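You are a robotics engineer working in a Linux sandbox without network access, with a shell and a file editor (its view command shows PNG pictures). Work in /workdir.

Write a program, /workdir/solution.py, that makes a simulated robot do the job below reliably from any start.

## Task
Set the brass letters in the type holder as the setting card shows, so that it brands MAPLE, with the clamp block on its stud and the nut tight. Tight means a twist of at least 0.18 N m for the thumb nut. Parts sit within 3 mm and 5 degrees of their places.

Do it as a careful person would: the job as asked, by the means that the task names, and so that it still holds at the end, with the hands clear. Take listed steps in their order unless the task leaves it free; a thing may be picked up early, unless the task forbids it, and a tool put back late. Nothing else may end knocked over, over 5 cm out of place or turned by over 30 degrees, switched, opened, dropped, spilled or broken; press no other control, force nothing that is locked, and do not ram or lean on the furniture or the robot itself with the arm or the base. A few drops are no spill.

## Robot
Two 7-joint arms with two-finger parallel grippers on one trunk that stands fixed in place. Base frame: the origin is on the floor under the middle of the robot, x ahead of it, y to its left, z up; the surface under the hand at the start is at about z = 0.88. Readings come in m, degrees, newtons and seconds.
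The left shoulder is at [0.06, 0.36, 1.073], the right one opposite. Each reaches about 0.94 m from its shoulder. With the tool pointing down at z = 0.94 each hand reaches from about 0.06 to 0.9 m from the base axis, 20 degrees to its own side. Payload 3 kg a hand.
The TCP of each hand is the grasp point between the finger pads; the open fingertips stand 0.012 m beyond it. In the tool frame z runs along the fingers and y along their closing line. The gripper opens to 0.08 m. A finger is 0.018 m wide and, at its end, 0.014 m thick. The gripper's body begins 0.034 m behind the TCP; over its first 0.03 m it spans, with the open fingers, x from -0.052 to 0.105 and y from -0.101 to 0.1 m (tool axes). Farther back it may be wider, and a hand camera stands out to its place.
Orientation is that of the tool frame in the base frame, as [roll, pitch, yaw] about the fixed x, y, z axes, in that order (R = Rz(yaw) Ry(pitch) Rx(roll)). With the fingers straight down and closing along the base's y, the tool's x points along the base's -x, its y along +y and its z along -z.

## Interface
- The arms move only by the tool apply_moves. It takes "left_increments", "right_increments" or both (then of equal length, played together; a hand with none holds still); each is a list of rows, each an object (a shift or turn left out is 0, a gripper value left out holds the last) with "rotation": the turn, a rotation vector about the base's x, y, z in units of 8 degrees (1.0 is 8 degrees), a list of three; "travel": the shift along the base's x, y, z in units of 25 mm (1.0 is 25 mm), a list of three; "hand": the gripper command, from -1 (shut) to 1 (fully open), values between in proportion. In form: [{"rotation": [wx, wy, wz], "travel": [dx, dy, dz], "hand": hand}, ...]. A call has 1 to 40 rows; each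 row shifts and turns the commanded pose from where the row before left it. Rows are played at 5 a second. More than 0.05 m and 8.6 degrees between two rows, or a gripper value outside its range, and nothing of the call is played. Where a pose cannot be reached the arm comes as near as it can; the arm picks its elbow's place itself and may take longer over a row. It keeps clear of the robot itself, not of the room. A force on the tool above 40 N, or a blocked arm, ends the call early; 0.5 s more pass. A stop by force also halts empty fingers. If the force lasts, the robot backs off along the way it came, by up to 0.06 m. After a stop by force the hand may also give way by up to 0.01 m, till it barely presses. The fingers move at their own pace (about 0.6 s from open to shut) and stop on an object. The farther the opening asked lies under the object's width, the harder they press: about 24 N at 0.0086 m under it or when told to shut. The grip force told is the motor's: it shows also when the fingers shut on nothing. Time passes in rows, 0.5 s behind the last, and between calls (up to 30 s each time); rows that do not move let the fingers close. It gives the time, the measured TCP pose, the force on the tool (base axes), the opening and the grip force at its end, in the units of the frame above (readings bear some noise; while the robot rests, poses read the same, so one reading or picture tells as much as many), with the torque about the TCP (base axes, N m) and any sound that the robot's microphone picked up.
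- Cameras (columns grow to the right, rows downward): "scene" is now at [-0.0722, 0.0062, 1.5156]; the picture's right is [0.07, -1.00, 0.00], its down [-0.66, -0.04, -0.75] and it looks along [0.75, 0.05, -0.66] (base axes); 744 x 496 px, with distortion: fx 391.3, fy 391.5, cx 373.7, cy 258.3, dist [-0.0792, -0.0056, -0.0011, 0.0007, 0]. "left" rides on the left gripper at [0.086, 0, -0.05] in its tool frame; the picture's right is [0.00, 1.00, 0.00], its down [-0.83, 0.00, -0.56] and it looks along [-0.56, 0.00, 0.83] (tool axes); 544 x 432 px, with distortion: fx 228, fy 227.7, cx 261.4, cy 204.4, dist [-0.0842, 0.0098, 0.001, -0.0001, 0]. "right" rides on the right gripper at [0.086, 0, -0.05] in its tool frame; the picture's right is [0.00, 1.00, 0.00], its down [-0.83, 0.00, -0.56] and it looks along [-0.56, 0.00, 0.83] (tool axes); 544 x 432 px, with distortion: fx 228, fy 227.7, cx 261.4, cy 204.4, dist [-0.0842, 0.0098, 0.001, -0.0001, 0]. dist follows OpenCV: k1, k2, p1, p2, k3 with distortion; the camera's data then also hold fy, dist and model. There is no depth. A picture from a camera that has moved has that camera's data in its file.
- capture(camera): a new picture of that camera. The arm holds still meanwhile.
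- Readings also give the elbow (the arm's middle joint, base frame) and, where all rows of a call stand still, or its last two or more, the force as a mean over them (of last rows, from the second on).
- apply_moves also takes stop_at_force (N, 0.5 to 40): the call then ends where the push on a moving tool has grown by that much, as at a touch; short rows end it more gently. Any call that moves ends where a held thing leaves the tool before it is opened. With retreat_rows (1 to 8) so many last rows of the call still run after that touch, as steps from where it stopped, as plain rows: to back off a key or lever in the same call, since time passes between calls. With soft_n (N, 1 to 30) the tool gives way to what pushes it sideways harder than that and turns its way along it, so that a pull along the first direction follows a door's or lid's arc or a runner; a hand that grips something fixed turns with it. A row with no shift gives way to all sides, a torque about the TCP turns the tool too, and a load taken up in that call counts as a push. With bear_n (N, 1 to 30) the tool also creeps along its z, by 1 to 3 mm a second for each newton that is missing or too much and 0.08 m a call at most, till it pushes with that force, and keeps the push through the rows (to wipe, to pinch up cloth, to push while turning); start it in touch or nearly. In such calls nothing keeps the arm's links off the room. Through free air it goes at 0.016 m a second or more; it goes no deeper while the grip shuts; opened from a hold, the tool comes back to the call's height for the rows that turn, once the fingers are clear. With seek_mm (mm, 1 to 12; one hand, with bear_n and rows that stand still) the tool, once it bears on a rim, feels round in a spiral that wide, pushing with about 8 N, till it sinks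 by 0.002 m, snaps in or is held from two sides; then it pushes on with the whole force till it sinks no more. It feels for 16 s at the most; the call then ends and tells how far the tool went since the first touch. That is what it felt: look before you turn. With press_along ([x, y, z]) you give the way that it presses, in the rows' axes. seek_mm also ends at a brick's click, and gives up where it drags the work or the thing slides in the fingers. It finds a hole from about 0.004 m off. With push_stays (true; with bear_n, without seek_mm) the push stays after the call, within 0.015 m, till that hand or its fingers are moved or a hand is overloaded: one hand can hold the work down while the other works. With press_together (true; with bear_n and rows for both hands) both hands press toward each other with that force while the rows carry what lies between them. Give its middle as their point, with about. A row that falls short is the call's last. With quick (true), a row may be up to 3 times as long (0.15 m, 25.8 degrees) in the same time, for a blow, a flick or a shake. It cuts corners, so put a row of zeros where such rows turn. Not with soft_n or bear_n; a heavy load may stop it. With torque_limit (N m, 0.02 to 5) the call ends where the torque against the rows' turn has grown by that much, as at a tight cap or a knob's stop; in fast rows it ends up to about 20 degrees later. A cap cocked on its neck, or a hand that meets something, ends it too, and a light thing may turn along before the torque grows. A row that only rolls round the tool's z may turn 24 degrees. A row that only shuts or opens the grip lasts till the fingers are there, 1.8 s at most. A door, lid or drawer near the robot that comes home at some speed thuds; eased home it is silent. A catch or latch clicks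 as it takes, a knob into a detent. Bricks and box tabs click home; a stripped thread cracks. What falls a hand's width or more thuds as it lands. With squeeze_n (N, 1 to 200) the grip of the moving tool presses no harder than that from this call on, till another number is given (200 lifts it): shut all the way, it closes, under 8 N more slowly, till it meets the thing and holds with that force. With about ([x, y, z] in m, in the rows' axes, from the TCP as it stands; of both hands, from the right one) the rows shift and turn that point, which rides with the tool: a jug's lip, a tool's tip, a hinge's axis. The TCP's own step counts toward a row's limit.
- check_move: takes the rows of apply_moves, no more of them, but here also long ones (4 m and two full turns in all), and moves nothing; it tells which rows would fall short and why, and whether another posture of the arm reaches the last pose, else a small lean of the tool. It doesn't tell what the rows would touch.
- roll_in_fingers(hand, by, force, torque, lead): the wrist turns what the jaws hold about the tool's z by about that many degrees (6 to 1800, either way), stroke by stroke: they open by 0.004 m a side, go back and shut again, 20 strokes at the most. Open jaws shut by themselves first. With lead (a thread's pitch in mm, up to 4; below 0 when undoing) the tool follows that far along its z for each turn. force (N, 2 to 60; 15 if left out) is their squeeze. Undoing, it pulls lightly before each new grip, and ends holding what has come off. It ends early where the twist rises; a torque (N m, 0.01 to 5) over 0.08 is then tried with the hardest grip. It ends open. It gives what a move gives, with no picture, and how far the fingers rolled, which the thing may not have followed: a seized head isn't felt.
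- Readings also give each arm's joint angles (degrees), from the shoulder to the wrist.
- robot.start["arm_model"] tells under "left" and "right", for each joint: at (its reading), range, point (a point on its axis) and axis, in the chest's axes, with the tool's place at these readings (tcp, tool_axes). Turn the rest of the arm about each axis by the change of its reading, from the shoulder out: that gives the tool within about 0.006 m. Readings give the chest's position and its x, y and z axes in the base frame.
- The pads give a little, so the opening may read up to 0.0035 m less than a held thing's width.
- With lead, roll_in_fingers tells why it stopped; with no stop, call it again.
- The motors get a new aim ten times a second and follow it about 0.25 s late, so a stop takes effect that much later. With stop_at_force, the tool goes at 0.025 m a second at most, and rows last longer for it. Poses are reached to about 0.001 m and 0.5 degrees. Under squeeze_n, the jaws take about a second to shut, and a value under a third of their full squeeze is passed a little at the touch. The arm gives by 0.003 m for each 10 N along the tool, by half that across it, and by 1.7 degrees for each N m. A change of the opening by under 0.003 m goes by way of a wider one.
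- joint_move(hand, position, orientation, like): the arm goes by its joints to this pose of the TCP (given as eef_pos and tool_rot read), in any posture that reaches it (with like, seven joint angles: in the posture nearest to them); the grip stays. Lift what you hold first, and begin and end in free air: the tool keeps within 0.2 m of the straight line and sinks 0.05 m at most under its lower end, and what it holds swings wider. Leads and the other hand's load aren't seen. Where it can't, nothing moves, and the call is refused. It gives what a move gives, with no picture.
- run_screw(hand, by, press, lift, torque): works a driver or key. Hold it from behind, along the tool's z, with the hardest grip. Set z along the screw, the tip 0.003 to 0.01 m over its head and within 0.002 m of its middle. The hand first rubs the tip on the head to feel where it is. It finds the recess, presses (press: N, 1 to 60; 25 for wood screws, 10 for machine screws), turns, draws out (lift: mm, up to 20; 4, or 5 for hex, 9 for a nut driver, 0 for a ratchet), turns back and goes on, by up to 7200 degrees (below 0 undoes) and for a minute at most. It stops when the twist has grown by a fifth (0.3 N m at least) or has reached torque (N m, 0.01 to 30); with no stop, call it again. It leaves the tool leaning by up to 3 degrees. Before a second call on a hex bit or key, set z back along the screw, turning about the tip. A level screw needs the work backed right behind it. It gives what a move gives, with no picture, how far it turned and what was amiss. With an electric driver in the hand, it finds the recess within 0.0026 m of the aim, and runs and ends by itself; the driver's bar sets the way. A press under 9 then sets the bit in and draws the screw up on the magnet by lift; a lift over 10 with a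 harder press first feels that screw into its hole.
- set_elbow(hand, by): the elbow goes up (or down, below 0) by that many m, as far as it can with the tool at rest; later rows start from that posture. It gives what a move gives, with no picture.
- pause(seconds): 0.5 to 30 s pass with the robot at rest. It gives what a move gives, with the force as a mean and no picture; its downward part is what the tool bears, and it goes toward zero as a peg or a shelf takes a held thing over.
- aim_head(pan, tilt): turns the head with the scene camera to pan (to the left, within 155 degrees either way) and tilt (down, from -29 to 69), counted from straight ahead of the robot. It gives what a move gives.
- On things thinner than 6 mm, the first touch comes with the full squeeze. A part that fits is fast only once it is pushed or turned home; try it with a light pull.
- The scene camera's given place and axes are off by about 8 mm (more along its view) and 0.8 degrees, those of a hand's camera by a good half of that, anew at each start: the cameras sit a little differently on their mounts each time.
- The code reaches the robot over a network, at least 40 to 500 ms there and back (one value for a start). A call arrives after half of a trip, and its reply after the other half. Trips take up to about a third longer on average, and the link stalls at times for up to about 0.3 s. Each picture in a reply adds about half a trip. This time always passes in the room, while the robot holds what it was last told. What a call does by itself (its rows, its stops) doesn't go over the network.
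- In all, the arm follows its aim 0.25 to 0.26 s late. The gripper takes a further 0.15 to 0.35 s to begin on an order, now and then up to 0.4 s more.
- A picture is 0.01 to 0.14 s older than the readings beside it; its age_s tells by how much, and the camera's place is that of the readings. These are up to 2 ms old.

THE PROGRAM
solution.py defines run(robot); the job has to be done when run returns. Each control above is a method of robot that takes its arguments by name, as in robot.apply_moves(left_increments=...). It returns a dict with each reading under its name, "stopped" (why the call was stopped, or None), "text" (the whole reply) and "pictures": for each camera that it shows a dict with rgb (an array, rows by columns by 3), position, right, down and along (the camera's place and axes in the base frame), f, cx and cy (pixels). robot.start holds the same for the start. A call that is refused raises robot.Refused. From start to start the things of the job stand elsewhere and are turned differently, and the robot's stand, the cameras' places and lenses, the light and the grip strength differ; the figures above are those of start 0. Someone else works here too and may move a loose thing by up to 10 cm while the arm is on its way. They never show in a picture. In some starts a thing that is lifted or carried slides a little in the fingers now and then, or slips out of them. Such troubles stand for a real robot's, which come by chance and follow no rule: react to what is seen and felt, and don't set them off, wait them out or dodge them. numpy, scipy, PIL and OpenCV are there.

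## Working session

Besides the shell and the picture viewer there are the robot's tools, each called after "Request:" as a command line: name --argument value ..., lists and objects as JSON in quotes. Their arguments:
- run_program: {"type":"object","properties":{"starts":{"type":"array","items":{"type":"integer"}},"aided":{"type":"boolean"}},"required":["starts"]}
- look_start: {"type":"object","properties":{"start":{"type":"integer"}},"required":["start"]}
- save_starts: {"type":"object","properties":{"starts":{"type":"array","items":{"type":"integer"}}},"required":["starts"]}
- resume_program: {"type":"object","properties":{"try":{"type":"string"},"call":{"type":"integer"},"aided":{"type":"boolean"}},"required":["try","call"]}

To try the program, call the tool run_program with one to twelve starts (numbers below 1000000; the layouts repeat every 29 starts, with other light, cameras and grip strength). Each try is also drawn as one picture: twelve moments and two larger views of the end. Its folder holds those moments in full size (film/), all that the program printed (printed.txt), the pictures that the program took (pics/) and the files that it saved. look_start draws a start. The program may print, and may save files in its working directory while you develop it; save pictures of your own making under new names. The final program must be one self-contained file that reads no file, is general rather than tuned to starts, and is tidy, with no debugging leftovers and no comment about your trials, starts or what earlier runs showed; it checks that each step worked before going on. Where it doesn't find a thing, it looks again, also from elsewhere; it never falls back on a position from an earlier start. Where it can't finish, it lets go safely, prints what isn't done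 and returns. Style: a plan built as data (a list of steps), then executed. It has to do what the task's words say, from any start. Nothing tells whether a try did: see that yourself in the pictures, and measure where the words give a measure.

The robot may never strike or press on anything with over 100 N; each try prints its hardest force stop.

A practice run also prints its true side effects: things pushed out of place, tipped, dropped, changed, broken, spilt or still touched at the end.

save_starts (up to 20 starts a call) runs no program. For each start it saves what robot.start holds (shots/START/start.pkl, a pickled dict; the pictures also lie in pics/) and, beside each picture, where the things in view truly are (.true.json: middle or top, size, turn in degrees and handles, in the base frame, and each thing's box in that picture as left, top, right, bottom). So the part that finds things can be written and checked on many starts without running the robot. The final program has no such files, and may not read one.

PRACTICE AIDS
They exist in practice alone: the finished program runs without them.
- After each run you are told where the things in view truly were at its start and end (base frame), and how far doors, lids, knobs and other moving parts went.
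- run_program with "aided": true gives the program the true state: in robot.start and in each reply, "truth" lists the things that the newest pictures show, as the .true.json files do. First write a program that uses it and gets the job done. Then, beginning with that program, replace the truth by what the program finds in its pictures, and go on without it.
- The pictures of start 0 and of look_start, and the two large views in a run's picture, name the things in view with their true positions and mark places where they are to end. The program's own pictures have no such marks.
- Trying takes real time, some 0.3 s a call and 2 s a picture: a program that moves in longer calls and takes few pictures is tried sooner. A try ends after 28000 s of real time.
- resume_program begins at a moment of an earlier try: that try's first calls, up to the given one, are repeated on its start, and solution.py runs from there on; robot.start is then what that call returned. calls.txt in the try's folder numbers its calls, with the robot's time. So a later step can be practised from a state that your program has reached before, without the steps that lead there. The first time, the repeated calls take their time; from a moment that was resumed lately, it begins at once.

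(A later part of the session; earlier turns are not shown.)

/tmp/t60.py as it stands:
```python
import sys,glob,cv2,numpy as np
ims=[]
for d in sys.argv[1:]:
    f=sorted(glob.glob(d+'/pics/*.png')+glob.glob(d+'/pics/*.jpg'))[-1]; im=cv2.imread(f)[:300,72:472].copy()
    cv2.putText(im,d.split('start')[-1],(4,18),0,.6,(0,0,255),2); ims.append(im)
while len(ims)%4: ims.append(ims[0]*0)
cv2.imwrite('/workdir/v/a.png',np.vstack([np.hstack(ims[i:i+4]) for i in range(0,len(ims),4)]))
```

Request:
run_program --starts '[521,522,523,524,525,526,527,528]'

```text
start 521: the program ran to its end; ended at 1301 s after 676 calls; force stops 0; side effects: none; picture: runs/043_start521/film.png
truly, at the start (base frame, m): letter e type middle [0.565, -0.004, 0.893], turned -177.0 degrees; letter l type middle [0.662, -0.079, 0.893], turned 162.0 degrees; letter p type middle [0.62, 0.129, 0.901], turned -87.0 degrees; letter a type middle [0.502, 0.148, 0.893], turned 132.0 degrees; letter m type middle [0.564, 0.133, 0.893], turned 14.0 degrees; clamp block middle [0.501, -0.149, 0.886], turned -91.0 degrees; thumb nut middle [0.56, -0.136, 0.887], turned 111.0 degrees; setting card middle [0.601, 0.252, 0.922], turned -93.0 degrees; letter s type middle [0.62, -0.063, 0.901], turned -88.0 degrees; bench scale tare button middle [0.734, -0.155, 0.899], slid to -0.0 (shut 0.0, open 0.002); vice jaw middle [0.44, -0.3, 0.95], slid to 0.0 (shut 0.0, open 0.08); bare ash butter board middle [0.765, 0.245, 0.886], turned 0.0 degrees; type board middle [0.62, -0.015, 0.884], turned -90.0 degrees; pasteboard care card middle [0.705, -0.3, 0.88], turned -86.0 degrees; letter h type middle [0.62, 0.081, 0.901], turned -92.0 degrees; rubber stamp middle [0.83, -0.25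, 0.919], turned -90.0 degrees
truly, at the end (base frame, m): letter e type middle [0.506, 0.085, 0.915], turned -89.0 degrees; letter l type middle [0.506, 0.07, 0.915], turned -89.0 degrees; letter p type middle [0.506, 0.054, 0.915], turned -89.0 degrees; letter a type middle [0.506, 0.035, 0.915], turned -89.0 degrees; letter m type middle [0.506, 0.014, 0.915], turned -89.0 degrees; clamp block middle [0.507, -0.022, 0.908], turned -89.0 degrees; thumb nut middle [0.507, -0.032, 0.921], turned 74.0 degrees; vice screw bar middle [0.365, -0.3, 0.926], turned to 0.0 degrees (shut 0.0, open 200.0); vice jaw middle [0.44, -0.3, 0.95], slid to 0.0 (shut 0.0, open 0.08)
truly, parts that move: bench scale tare button slides from 0 (shut) to 2 (open) mm: -0 at the start, -0 to -0 on the way, -0 at the end; vice jaw slides from 0 (shut) to 80 (open) mm: 0 at the start, 0 to 0 on the way, 0 at the end; vice screw bar turns from 0 (shut) to 200 (open) degrees: 0 at the start, 0 to 0 on the way, 0 at the end; wax drawer slides from 0 (shut) to 330 (open) mm: 0 at the start, 0 to 0 on the way, 0 at the end; abrasives drawer slides from 0 (shut) to 330 (open) mm: 0 at the start, 0 to 0 on the way, 0 at the end
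Hitch: the P has left the fingers.
Hitch: the P has left the fingers.
Hitch: the right arm stopped: stopped in row 1 (right hand): the held thing left the tool; the commanded pose is now the measured one.
Hitch: the M has left the fingers.
Hitch: the left arm stopped: stopped in row 1 (left hand): the held thing left the tool; the commanded pose is now the measured one.
Hitch: the M has left the fingers.
Done.

start 522: the program ran to its end; ended at 986 s after 440 calls; force stops 0; side effects: none; picture: runs/043_start522/film.png
truly, at the start (base frame, m): letter e type middle [0.761, 0.023, 0.893], turned -90.0 degrees; letter l type middle [0.759, -0.18, 0.893], turned 84.0 degrees; letter p type middle [0.634, 0.138, 0.893], turned -88.0 degrees; letter a type middle [0.537, 0.038, 0.893], turned -76.0 degrees; letter m type middle [0.765, 0.183, 0.893], turned -175.0 degrees; clamp block middle [0.583, -0.17, 0.886], turned -134.0 degrees; thumb nut middle [0.57, -0.104, 0.887], turned 133.0 degrees; vice jaw middle [0.54, -0.3, 0.95], slid to 0.0 (shut 0.0, open 0.08); vice screw bar middle [0.465, -0.3, 0.926], turned to 0.0 degrees (shut 0.0, open 200.0); setting card middle [0.666, 0.266, 0.922], turned -79.0 degrees; type holder middle [0.605, 0.02, 0.903], turned -90.0 degrees; letter s type middle [0.72, -0.063, 0.901], turned -88.0 degrees; type board middle [0.72, -0.015, 0.884], turned -90.0 degrees; letter h type middle [0.72, 0.081, 0.901], turned -92.0 degrees; bench scale tare button middle [0.834, -0.155, 0.899], slid to -0.0 (shut 0.0, open 0.002); pasteboard care card middle [0.805, -0.3, 0.88], turned -86.0 degrees
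truly, at the end (base frame, m): letter e type middle [0.605, 0.085, 0.915], turned -90.0 degrees; letter l type middle [0.606, 0.069, 0.915], turned -90.0 degrees; letter p type middle [0.606, 0.053, 0.915], turned -90.0 degrees; letter a type middle [0.606, 0.035, 0.915], turned -90.0 degrees; letter m type middle [0.606, 0.013, 0.915], turned -90.0 degrees; clamp block middle [0.607, -0.023, 0.908], turned -90.0 degrees; thumb nut middle [0.607, -0.033, 0.921], turned 25.0 degrees; vice screw bar middle [0.465, -0.3, 0.926], turned to 0.0 degrees (shut 0.0, open 200.0); vice jaw middle [0.54, -0.3, 0.95], slid to 0.0 (shut 0.0, open 0.08)
truly, parts that move: vice jaw slides from 0 (shut) to 80 (open) mm: 0 at the start, 0 to 0 on the way, 0 at the end; vice screw bar turns from 0 (shut) to 200 (open) degrees: 0 at the start, 0 to 0 on the way, 0 at the end; bench scale tare button slides from 0 (shut) to 2 (open) mm: -0 at the start, -0 to -0 on the way, -0 at the end; abrasives drawer slides from 0 (shut) to 330 (open) mm: 0 at the start, 0 to 0 on the way, 0 at the end; wax drawer slides from 0 (shut) to 330 (open) mm: 0 at the start, 0 to 0 on the way, 0 at the end
Done.

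start 523: the program ran to its end; ended at 894 s after 422 calls; force stops 0; side effects: none; picture: runs/043_start523/film.png
truly, at the start (base frame, m): letter e type middle [0.646, -0.201, 0.893], turned 91.0 degrees; letter l type middle [0.597, -0.236, 0.893], turned 90.0 degrees; letter p type middle [0.701, -0.063, 0.901], turned -130.0 degrees; letter a type middle [0.656, -0.277, 0.893], turned -26.0 degrees; letter m type middle [0.672, -0.115, 0.893], turned -45.0 degrees; clamp block middle [0.539, -0.082, 0.886], turned 76.0 degrees; thumb nut middle [0.54, -0.18, 0.887], turned -84.0 degrees; vice jaw middle [0.54, -0.4, 0.95], slid to 0.0 (shut 0.0, open 0.08); vice screw bar middle [0.465, -0.4, 0.926], turned to 0.0 degrees (shut 0.0, open 200.0); setting card middle [0.698, 0.168, 0.922], turned -70.0 degrees; letter s type middle [0.72, -0.163, 0.901], turned -88.0 degrees; type holder middle [0.605, -0.08, 0.903], turned -90.0 degrees; letter h type middle [0.72, -0.019, 0.901], turned -92.0 degrees; pasteboard care card middle [0.805, -0.4, 0.88], turned -86.0 degrees; bench scale tare button middle [0.834, -0.255, 0.899], slid to -0.0 (shut 0.0, open 0.002); type board middle [0.72, -0.115, 0.884], turned -90.0 degrees
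truly, at the end (base frame, m): letter e type middle [0.605, -0.015, 0.915], turned -91.0 degrees; letter l type middle [0.605, -0.031, 0.915], turned -91.0 degrees; letter p type middle [0.605, -0.047, 0.915], turned -91.0 degrees; letter a type middle [0.604, -0.065, 0.915], turned -91.0 degrees; letter m type middle [0.604, -0.087, 0.915], turned -91.0 degrees; clamp block middle [0.604, -0.123, 0.908], turned -91.0 degrees; thumb nut middle [0.603, -0.133, 0.921], turned -154.0 degrees; vice screw bar middle [0.465, -0.4, 0.926], turned to 0.0 degrees (shut 0.0, open 200.0); vice jaw middle [0.54, -0.4, 0.95], slid to 0.0 (shut 0.0, open 0.08)
truly, parts that move: vice jaw slides from 0 (shut) to 80 (open) mm: 0 at the start, 0 to 0 on the way, 0 at the end; vice screw bar turns from 0 (shut) to 200 (open) degrees: 0 at the start, 0 to 0 on the way, 0 at the end; bench scale tare button slides from 0 (shut) to 2 (open) mm: -0 at the start, -0 to -0 on the way, -0 at the end; wax drawer slides from 0 (shut) to 330 (open) mm: 0 at the start, 0 to 0 on the way, 0 at the end; abrasives drawer slides from 0 (shut) to 330 (open) mm: 0 at the start, 0 to 0 on the way, 0 at the end
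Done.

start 524: the program ran to its end; ended at 1502 s after 768 calls; force stops 0; side effects: none; picture: runs/043_start524/film.png
truly, at the start (base frame, m): letter e type middle [0.723, -0.14, 0.891], turned -100.0 degrees; letter l type middle [0.485, -0.169, 0.893], turned -138.0 degrees; letter p type middle [0.619, -0.011, 0.893], turned 25.0 degrees; letter a type middle [0.546, -0.204, 0.893], turned 46.0 degrees; letter m type middle [0.579, 0.035, 0.893], turned -162.0 degrees; clamp block middle [0.54, -0.267, 0.886], turned 137.0 degrees; thumb nut middle [0.599, -0.259, 0.887], turned -141.0 degrees; setting card middle [0.602, 0.161, 0.922], turned -89.0 degrees; vice jaw middle [0.489, -0.4, 0.95], slid to 0.0 (shut 0.0, open 0.08); letter h type middle [0.67, -0.019, 0.901], turned -92.0 degrees; bare ash butter board middle [0.815, 0.145, 0.886], turned 0.0 degrees; vice screw bar middle [0.415, -0.4, 0.926], turned to 0.0 degrees (shut 0.0, open 200.0); type holder middle [0.555, -0.08, 0.903], turned -90.0 degrees; letter s type middle [0.67, -0.163, 0.901], turned -88.0 degrees; type board middle [0.67, -0.115, 0.884], turned -90.0 degrees; finished stirring paddle middle [0.88, 0.029, 0.886], turned 0.0 degrees
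truly, at the end (base frame, m): letter e type middle [0.555, -0.015, 0.915], turned -91.0 degrees; letter l type middle [0.555, -0.031, 0.915], turned -91.0 degrees; letter p type middle [0.555, -0.047, 0.915], turned -91.0 degrees; letter a type middle [0.554, -0.065, 0.915], turned -91.0 degrees; letter m type middle [0.554, -0.087, 0.915], turned -91.0 degrees; clamp block middle [0.554, -0.123, 0.908], turned -91.0 degrees; thumb nut middle [0.553, -0.133, 0.921], turned 75.0 degrees; vice screw bar middle [0.415, -0.4, 0.926], turned to 0.0 degrees (shut 0.0, open 200.0); vice jaw middle [0.489, -0.4, 0.95], slid to 0.0 (shut 0.0, open 0.08)
truly, parts that move: vice jaw slides from 0 (shut) to 80 (open) mm: 0 at the start, 0 to 0 on the way, 0 at the end; vice screw bar turns from 0 (shut) to 200 (open) degrees: 0 at the start, 0 to 0 on the way, 0 at the end; bench scale tare button slides from 0 (shut) to 2 (open) mm: -0 at the start, -0 to -0 on the way, -0 at the end; wax drawer slides from 0 (shut) to 330 (open) mm: 0 at the start, 0 to 0 on the way, 0 at the end; abrasives drawer slides from 0 (shut) to 330 (open) mm: 0 at the start, 0 to 0 on the way, 0 at the end
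Hitch: the block has left the fingers.
Hitch: the P is not where it was.
Hitch: the P has left the fingers.
Hitch: the M has left the fingers.
Done.

start 525: the program ran to its end; ended at 1035 s after 509 calls; force stops 0; side effects: none; picture: runs/043_start525/film.png
truly, at the start (base frame, m): letter e type middle [0.67, 0.007, 0.893], turned 141.0 degrees; letter l type middle [0.768, -0.172, 0.893], turned 47.0 degrees; letter p type middle [0.601, 0.172, 0.893], turned -137.0 degrees; letter a type middle [0.736, 0.028, 0.901], turned -115.0 degrees; letter m type middle [0.669, 0.136, 0.893], turned 57.0 degrees; clamp block middle [0.558, -0.156, 0.886], turned 96.0 degrees; thumb nut middle [0.642, -0.097, 0.887], turned -1.0 degrees; vice jaw middle [0.54, -0.3, 0.95], slid to 0.0 (shut 0.0, open 0.08); vice screw bar middle [0.465, -0.3, 0.926], turned to 0.0 degrees (shut 0.0, open 200.0); letter s type middle [0.72, -0.063, 0.901], turned -88.0 degrees; type holder middle [0.605, 0.02, 0.903], turned -90.0 degrees; type board middle [0.72, -0.015, 0.884], turned -90.0 degrees; setting card middle [0.698, 0.245, 0.922], turned -92.0 degrees; bench scale tare button middle [0.834, -0.155, 0.899], slid to -0.0 (shut 0.0, open 0.002); pasteboard care card middle [0.805, -0.3, 0.88], turned -86.0 degrees; letter h type middle [0.72, 0.081, 0.901], turned -92.0 degrees
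truly, at the end (base frame, m): letter e type middle [0.605, 0.083, 0.915], turned -91.0 degrees; letter l type middle [0.605, 0.067, 0.915], turned -91.0 degrees; letter p type middle [0.604, 0.051, 0.915], turned -91.0 degrees; letter a type middle [0.604, 0.033, 0.915], turned -91.0 degrees; letter m type middle [0.604, 0.011, 0.915], turned -91.0 degrees; clamp block middle [0.604, -0.024, 0.908], turned -91.0 degrees; thumb nut middle [0.603, -0.035, 0.921], turned -19.0 degrees; vice screw bar middle [0.465, -0.3, 0.926], turned to 0.0 degrees (shut 0.0, open 200.0); vice jaw middle [0.54, -0.3, 0.95], slid to 0.0 (shut 0.0, open 0.08)
truly, parts that move: vice jaw slides from 0 (shut) to 80 (open) mm: 0 at the start, 0 to 0 on the way, 0 at the end; vice screw bar turns from 0 (shut) to 200 (open) degrees: 0 at the start, 0 to 0 on the way, 0 at the end; bench scale tare button slides from 0 (shut) to 2 (open) mm: -0 at the start, -0 to -0 on the way, -0 at the end; wax drawer slides from 0 (shut) to 330 (open) mm: 0 at the start, 0 to 0 on the way, 0 at the end; abrasives drawer slides from 0 (shut) to 330 (open) mm: 0 at the start, 0 to 0 on the way, 0 at the end; dial turns from 0 (shut) to 355 (open) degrees: 0 at the start, 0 to 0 on the way, 0 at the end
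Hitch: the M has left the fingers.
Hitch: the clamp does not go in.
Done.

start 526: the program ran to its end; ended at 1123 s after 590 calls; force stops 0; side effects: none; picture: runs/043_start526/film.png
truly, at the start (base frame, m): letter e type middle [0.825, -0.031, 0.891], turned -93.0 degrees; letter l type middle [0.811, 0.209, 0.893], turned 95.0 degrees; letter p type middle [0.82, 0.13, 0.893], turned 62.0 degrees; letter a type middle [0.613, -0.108, 0.893], turned 129.0 degrees; letter m type middle [0.711, -0.044, 0.891], turned 178.0 degrees; clamp block middle [0.673, -0.164, 0.886], turned 178.0 degrees; thumb nut middle [0.717, 0.018, 0.887], turned 1.0 degrees; vice jaw middle [0.59, -0.3, 0.95], slid to 0.0 (shut 0.0, open 0.08); vice screw bar middle [0.515, -0.3, 0.926], turned to 0.0 degrees (shut 0.0, open 200.0); letter s type middle [0.77, -0.063, 0.901], turned -88.0 degrees; setting card middle [0.674, 0.245, 0.922], turned -88.0 degrees; bench scale tare button middle [0.884, -0.155, 0.899], slid to -0.0 (shut 0.0, open 0.002); type holder middle [0.655, 0.02, 0.903], turned -90.0 degrees; type board middle [0.77, -0.015, 0.884], turned -90.0 degrees; pasteboard care card middle [0.855, -0.3, 0.88], turned -86.0 degrees; letter h type middle [0.77, 0.081, 0.901], turned -92.0 degrees
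truly, at the end (base frame, m): letter e type middle [0.655, 0.085, 0.915], turned -91.0 degrees; letter l type middle [0.655, 0.069, 0.915], turned -91.0 degrees; letter p type middle [0.654, 0.053, 0.915], turned -91.0 degrees; letter a type middle [0.655, 0.035, 0.915], turned -91.0 degrees; letter m type middle [0.654, 0.013, 0.915], turned -91.0 degrees; clamp block middle [0.654, -0.023, 0.908], turned -91.0 degrees; thumb nut middle [0.654, -0.033, 0.921], turned -55.0 degrees; vice screw bar middle [0.515, -0.3, 0.926], turned to 0.0 degrees (shut 0.0, open 200.0)
truly, parts that move: vice jaw slides from 0 (shut) to 80 (open) mm: 0 at the start, 0 to 0 on the way, 0 at the end; vice screw bar turns from 0 (shut) to 200 (open) degrees: 0 at the start, 0 to 0 on the way, 0 at the end; bench scale tare button slides from 0 (shut) to 2 (open) mm: -0 at the start, -0 to -0 on the way, -0 at the end; wax drawer slides from 0 (shut) to 330 (open) mm: 0 at the start, 0 to 0 on the way, 0 at the end; abrasives drawer slides from 0 (shut) to 330 (open) mm: 0 at the start, 0 to 0 on the way, 0 at the end
Done.

start 527: the program ran to its end; ended at 780 s after 436 calls; force stops 0; side effects: none; picture: runs/043_start527/film.png
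truly, at the start (base frame, m): letter e type middle [0.575, 0.015, 0.893], turned -103.0 degrees; letter l type middle [0.661, 0.049, 0.893], turned -121.0 degrees; letter p type middle [0.493, 0.137, 0.893], turned 124.0 degrees; letter a type middle [0.634, -0.174, 0.901], turned 89.0 degrees; letter m type middle [0.634, -0.006, 0.901], turned -144.0 degrees; clamp block middle [0.463, -0.147, 0.886], turned -113.0 degrees; thumb nut middle [0.517, -0.165, 0.887], turned 143.0 degrees; setting card middle [0.557, 0.262, 0.922], turned -92.0 degrees; vice jaw middle [0.44, -0.3, 0.95], slid to 0.0 (shut 0.0, open 0.08); letter h type middle [0.62, 0.081, 0.901], turned -92.0 degrees; bare ash butter board middle [0.765, 0.245, 0.886], turned 0.0 degrees; vice screw bar middle [0.365, -0.3, 0.926], turned to 0.0 degrees (shut 0.0, open 200.0); type holder middle [0.505, 0.02, 0.903], turned -90.0 degrees; finished stirring paddle middle [0.83, 0.129, 0.886], turned 0.0 degrees; type board middle [0.62, -0.015, 0.884], turned -90.0 degrees; letter s type middle [0.62, -0.063, 0.901], turned -88.0 degrees
truly, at the end (base frame, m): letter e type middle [0.506, 0.086, 0.915], turned -90.0 degrees; letter l type middle [0.506, 0.07, 0.915], turned -90.0 degrees; letter p type middle [0.506, 0.054, 0.915], turned -90.0 degrees; letter a type middle [0.506, 0.036, 0.915], turned -90.0 degrees; letter m type middle [0.506, 0.014, 0.915], turned -90.0 degrees; clamp block middle [0.507, -0.023, 0.908], turned -89.0 degrees; thumb nut middle [0.507, -0.032, 0.921], turned 175.0 degrees; vice screw bar middle [0.365, -0.3, 0.926], turned to 0.0 degrees (shut 0.0, open 200.0); vice jaw middle [0.44, -0.3, 0.95], slid to 0.0 (shut 0.0, open 0.08)
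truly, parts that move: vice jaw slides from 0 (shut) to 80 (open) mm: 0 at the start, 0 to 0 on the way, 0 at the end; vice screw bar turns from 0 (shut) to 200 (open) degrees: 0 at the start, 0 to 0 on the way, 0 at the end; bench scale tare button slides from 0 (shut) to 2 (open) mm: -0 at the start, -0 to -0 on the way, -0 at the end; wax drawer slides from 0 (shut) to 330 (open) mm: 0 at the start, 0 to 0 on the way, 0 at the end; abrasives drawer slides from 0 (shut) to 330 (open) mm: 0 at the start, 0 to 0 on the way, 0 at the end
Hitch: the E is not where it was.
Done.

start 528: the program ran to its end; ended at 895 s after 411 calls; force stops 0; side effects: none; picture: runs/043_start528/film.png
truly, at the start (base frame, m): letter e type middle [0.622, -0.105, 0.893], turned -36.0 degrees; letter l type middle [0.675, -0.051, 0.901], turned 69.0 degrees; letter p type middle [0.484, -0.106, 0.893], turned 152.0 degrees; letter a type middle [0.714, -0.156, 0.893], turned -21.0 degrees; letter m type middle [0.567, 0.13, 0.893], turned 164.0 degrees; clamp block middle [0.529, -0.165, 0.886], turned 157.0 degrees; thumb nut middle [0.596, -0.201, 0.887], turned -118.0 degrees; setting card middle [0.648, 0.227, 0.922], turned -91.0 degrees; letter h type middle [0.67, 0.031, 0.901], turned -92.0 degrees; type holder middle [0.555, -0.03, 0.903], turned -90.0 degrees; vice jaw middle [0.49, -0.35, 0.95], slid to 0.0 (shut 0.0, open 0.08); vice screw bar middle [0.415, -0.35, 0.926], turned to 0.0 degrees (shut 0.0, open 200.0); type board middle [0.67, -0.065, 0.884], turned -90.0 degrees; letter s type middle [0.67, -0.113, 0.901], turned -88.0 degrees; bare ash butter board middle [0.815, 0.195, 0.886], turned 0.0 degrees; finished stirring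 paddle middle [0.88, 0.079, 0.886], turned 0.0 degrees
truly, at the end (base frame, m): letter e type middle [0.555, 0.034, 0.915], turned -91.0 degrees; letter l type middle [0.555, 0.019, 0.915], turned -91.0 degrees; letter p type middle [0.555, 0.003, 0.915], turned -91.0 degrees; letter a type middle [0.554, -0.016, 0.915], turned -91.0 degrees; letter m type middle [0.554, -0.037, 0.915], turned -91.0 degrees; clamp block middle [0.554, -0.073, 0.908], turned -91.0 degrees; thumb nut middle [0.553, -0.084, 0.921], turned 79.0 degrees; vice screw bar middle [0.415, -0.35, 0.926], turned to 0.0 degrees (shut 0.0, open 200.0); vice jaw middle [0.49, -0.35, 0.95], slid to 0.0 (shut 0.0, open 0.08)
truly, parts that move: vice jaw slides from 0 (shut) to 80 (open) mm: 0 at the start, 0 to 0 on the way, 0 at the end; vice screw bar turns from 0 (shut) to 200 (open) degrees: 0 at the start, 0 to 0 on the way, 0 at the end; bench scale tare button slides from 0 (shut) to 2 (open) mm: -0 at the start, -0 to -0 on the way, -0 at the end; wax drawer slides from 0 (shut) to 330 (open) mm: 0 at the start, 0 to 0 on the way, 0 at the end; abrasives drawer slides from 0 (shut) to 330 (open) mm: 0 at the start, 0 to 0 on the way, 0 at the end
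Done.
```

```bash
cd /workdir; python /tmp/t60.py runs/042_* runs/043_*; python - <<'E'
import cv2
im=cv2.imread('/workdir/v/a.png'); cv2.imwrite('/workdir/v/a.png',cv2.resize(im,None,fx=.8,fy=.8,interpolation=cv2.INTER_AREA))
E
md5sum solution.py runs/04[0-3]_*/solution.py | cut -d' ' -f1 | sort | uniq -c
echo "drops:"; cat runs/04[0-3]_*/printed.txt | grep -c "has left the fingers\|left the tool"; grep -l "has left the fingers\|left the tool" runs/04[0-3]_*/printed.txt | wc -l
echo "not where:"; grep -l "not where" runs/04[0-3]_*/printed.txt | wc -l; echo "not in:"; grep "does not go in" runs/04[0-3]_*/printed.txt; echo done:; grep -l "^Done" runs/04[0-3]_*/printed.txt | wc -l
cat runs/04[0-3]_*/printed.txt | sed 's/the \([A-Z]\|block\|nut\|clamp\) /the X /' | sort | uniq -c
```

```text
     30 5ca0e529dcf07820fadd8509d5cd1b8e
drops:
27
11
not where:
5
not in:
runs/041_start510/printed.txt:Hitch: the nut does not go in.
runs/043_start525/printed.txt:Hitch: the clamp does not go in.
done:
29
     29 Done.
      2 Hitch: the X does not go in.
     23 Hitch: the X has left the fingers.
      5 Hitch: the X is not where it was.
      1 Hitch: the left arm stopped: stopped in row 1 (left hand): the held thing left the tool; the commanded pose is now the measured one.
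      3 Hitch: the right arm stopped: stopped in row 1 (right hand): the held thing left the tool; the commanded pose is now the measured one.
```

View /workdir/v/a.png

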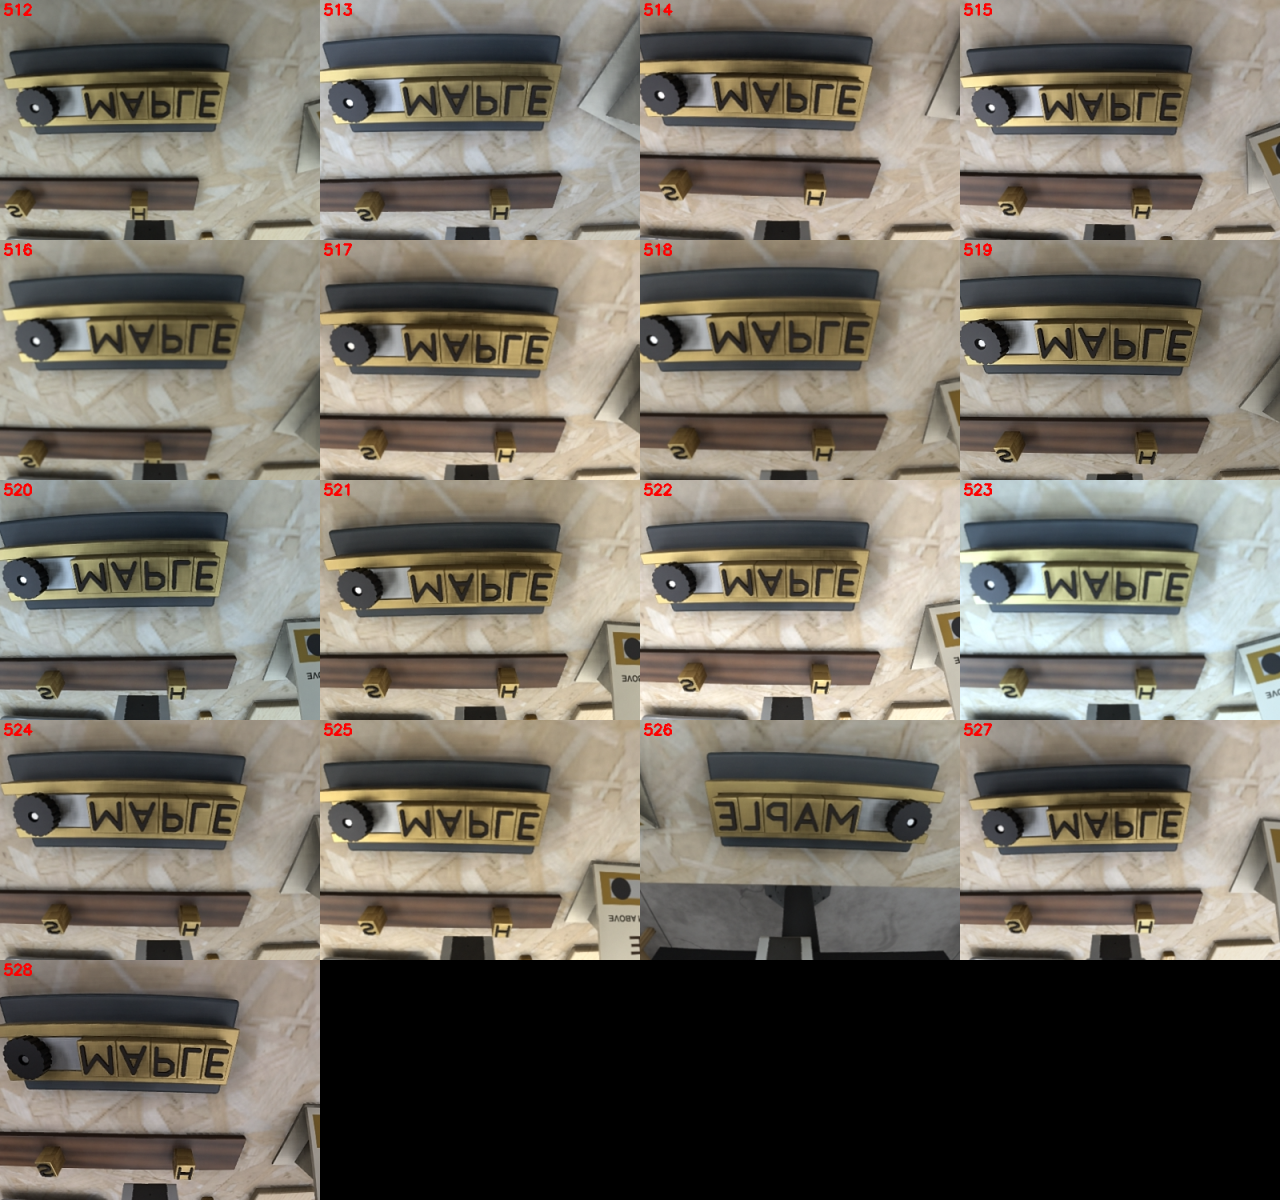

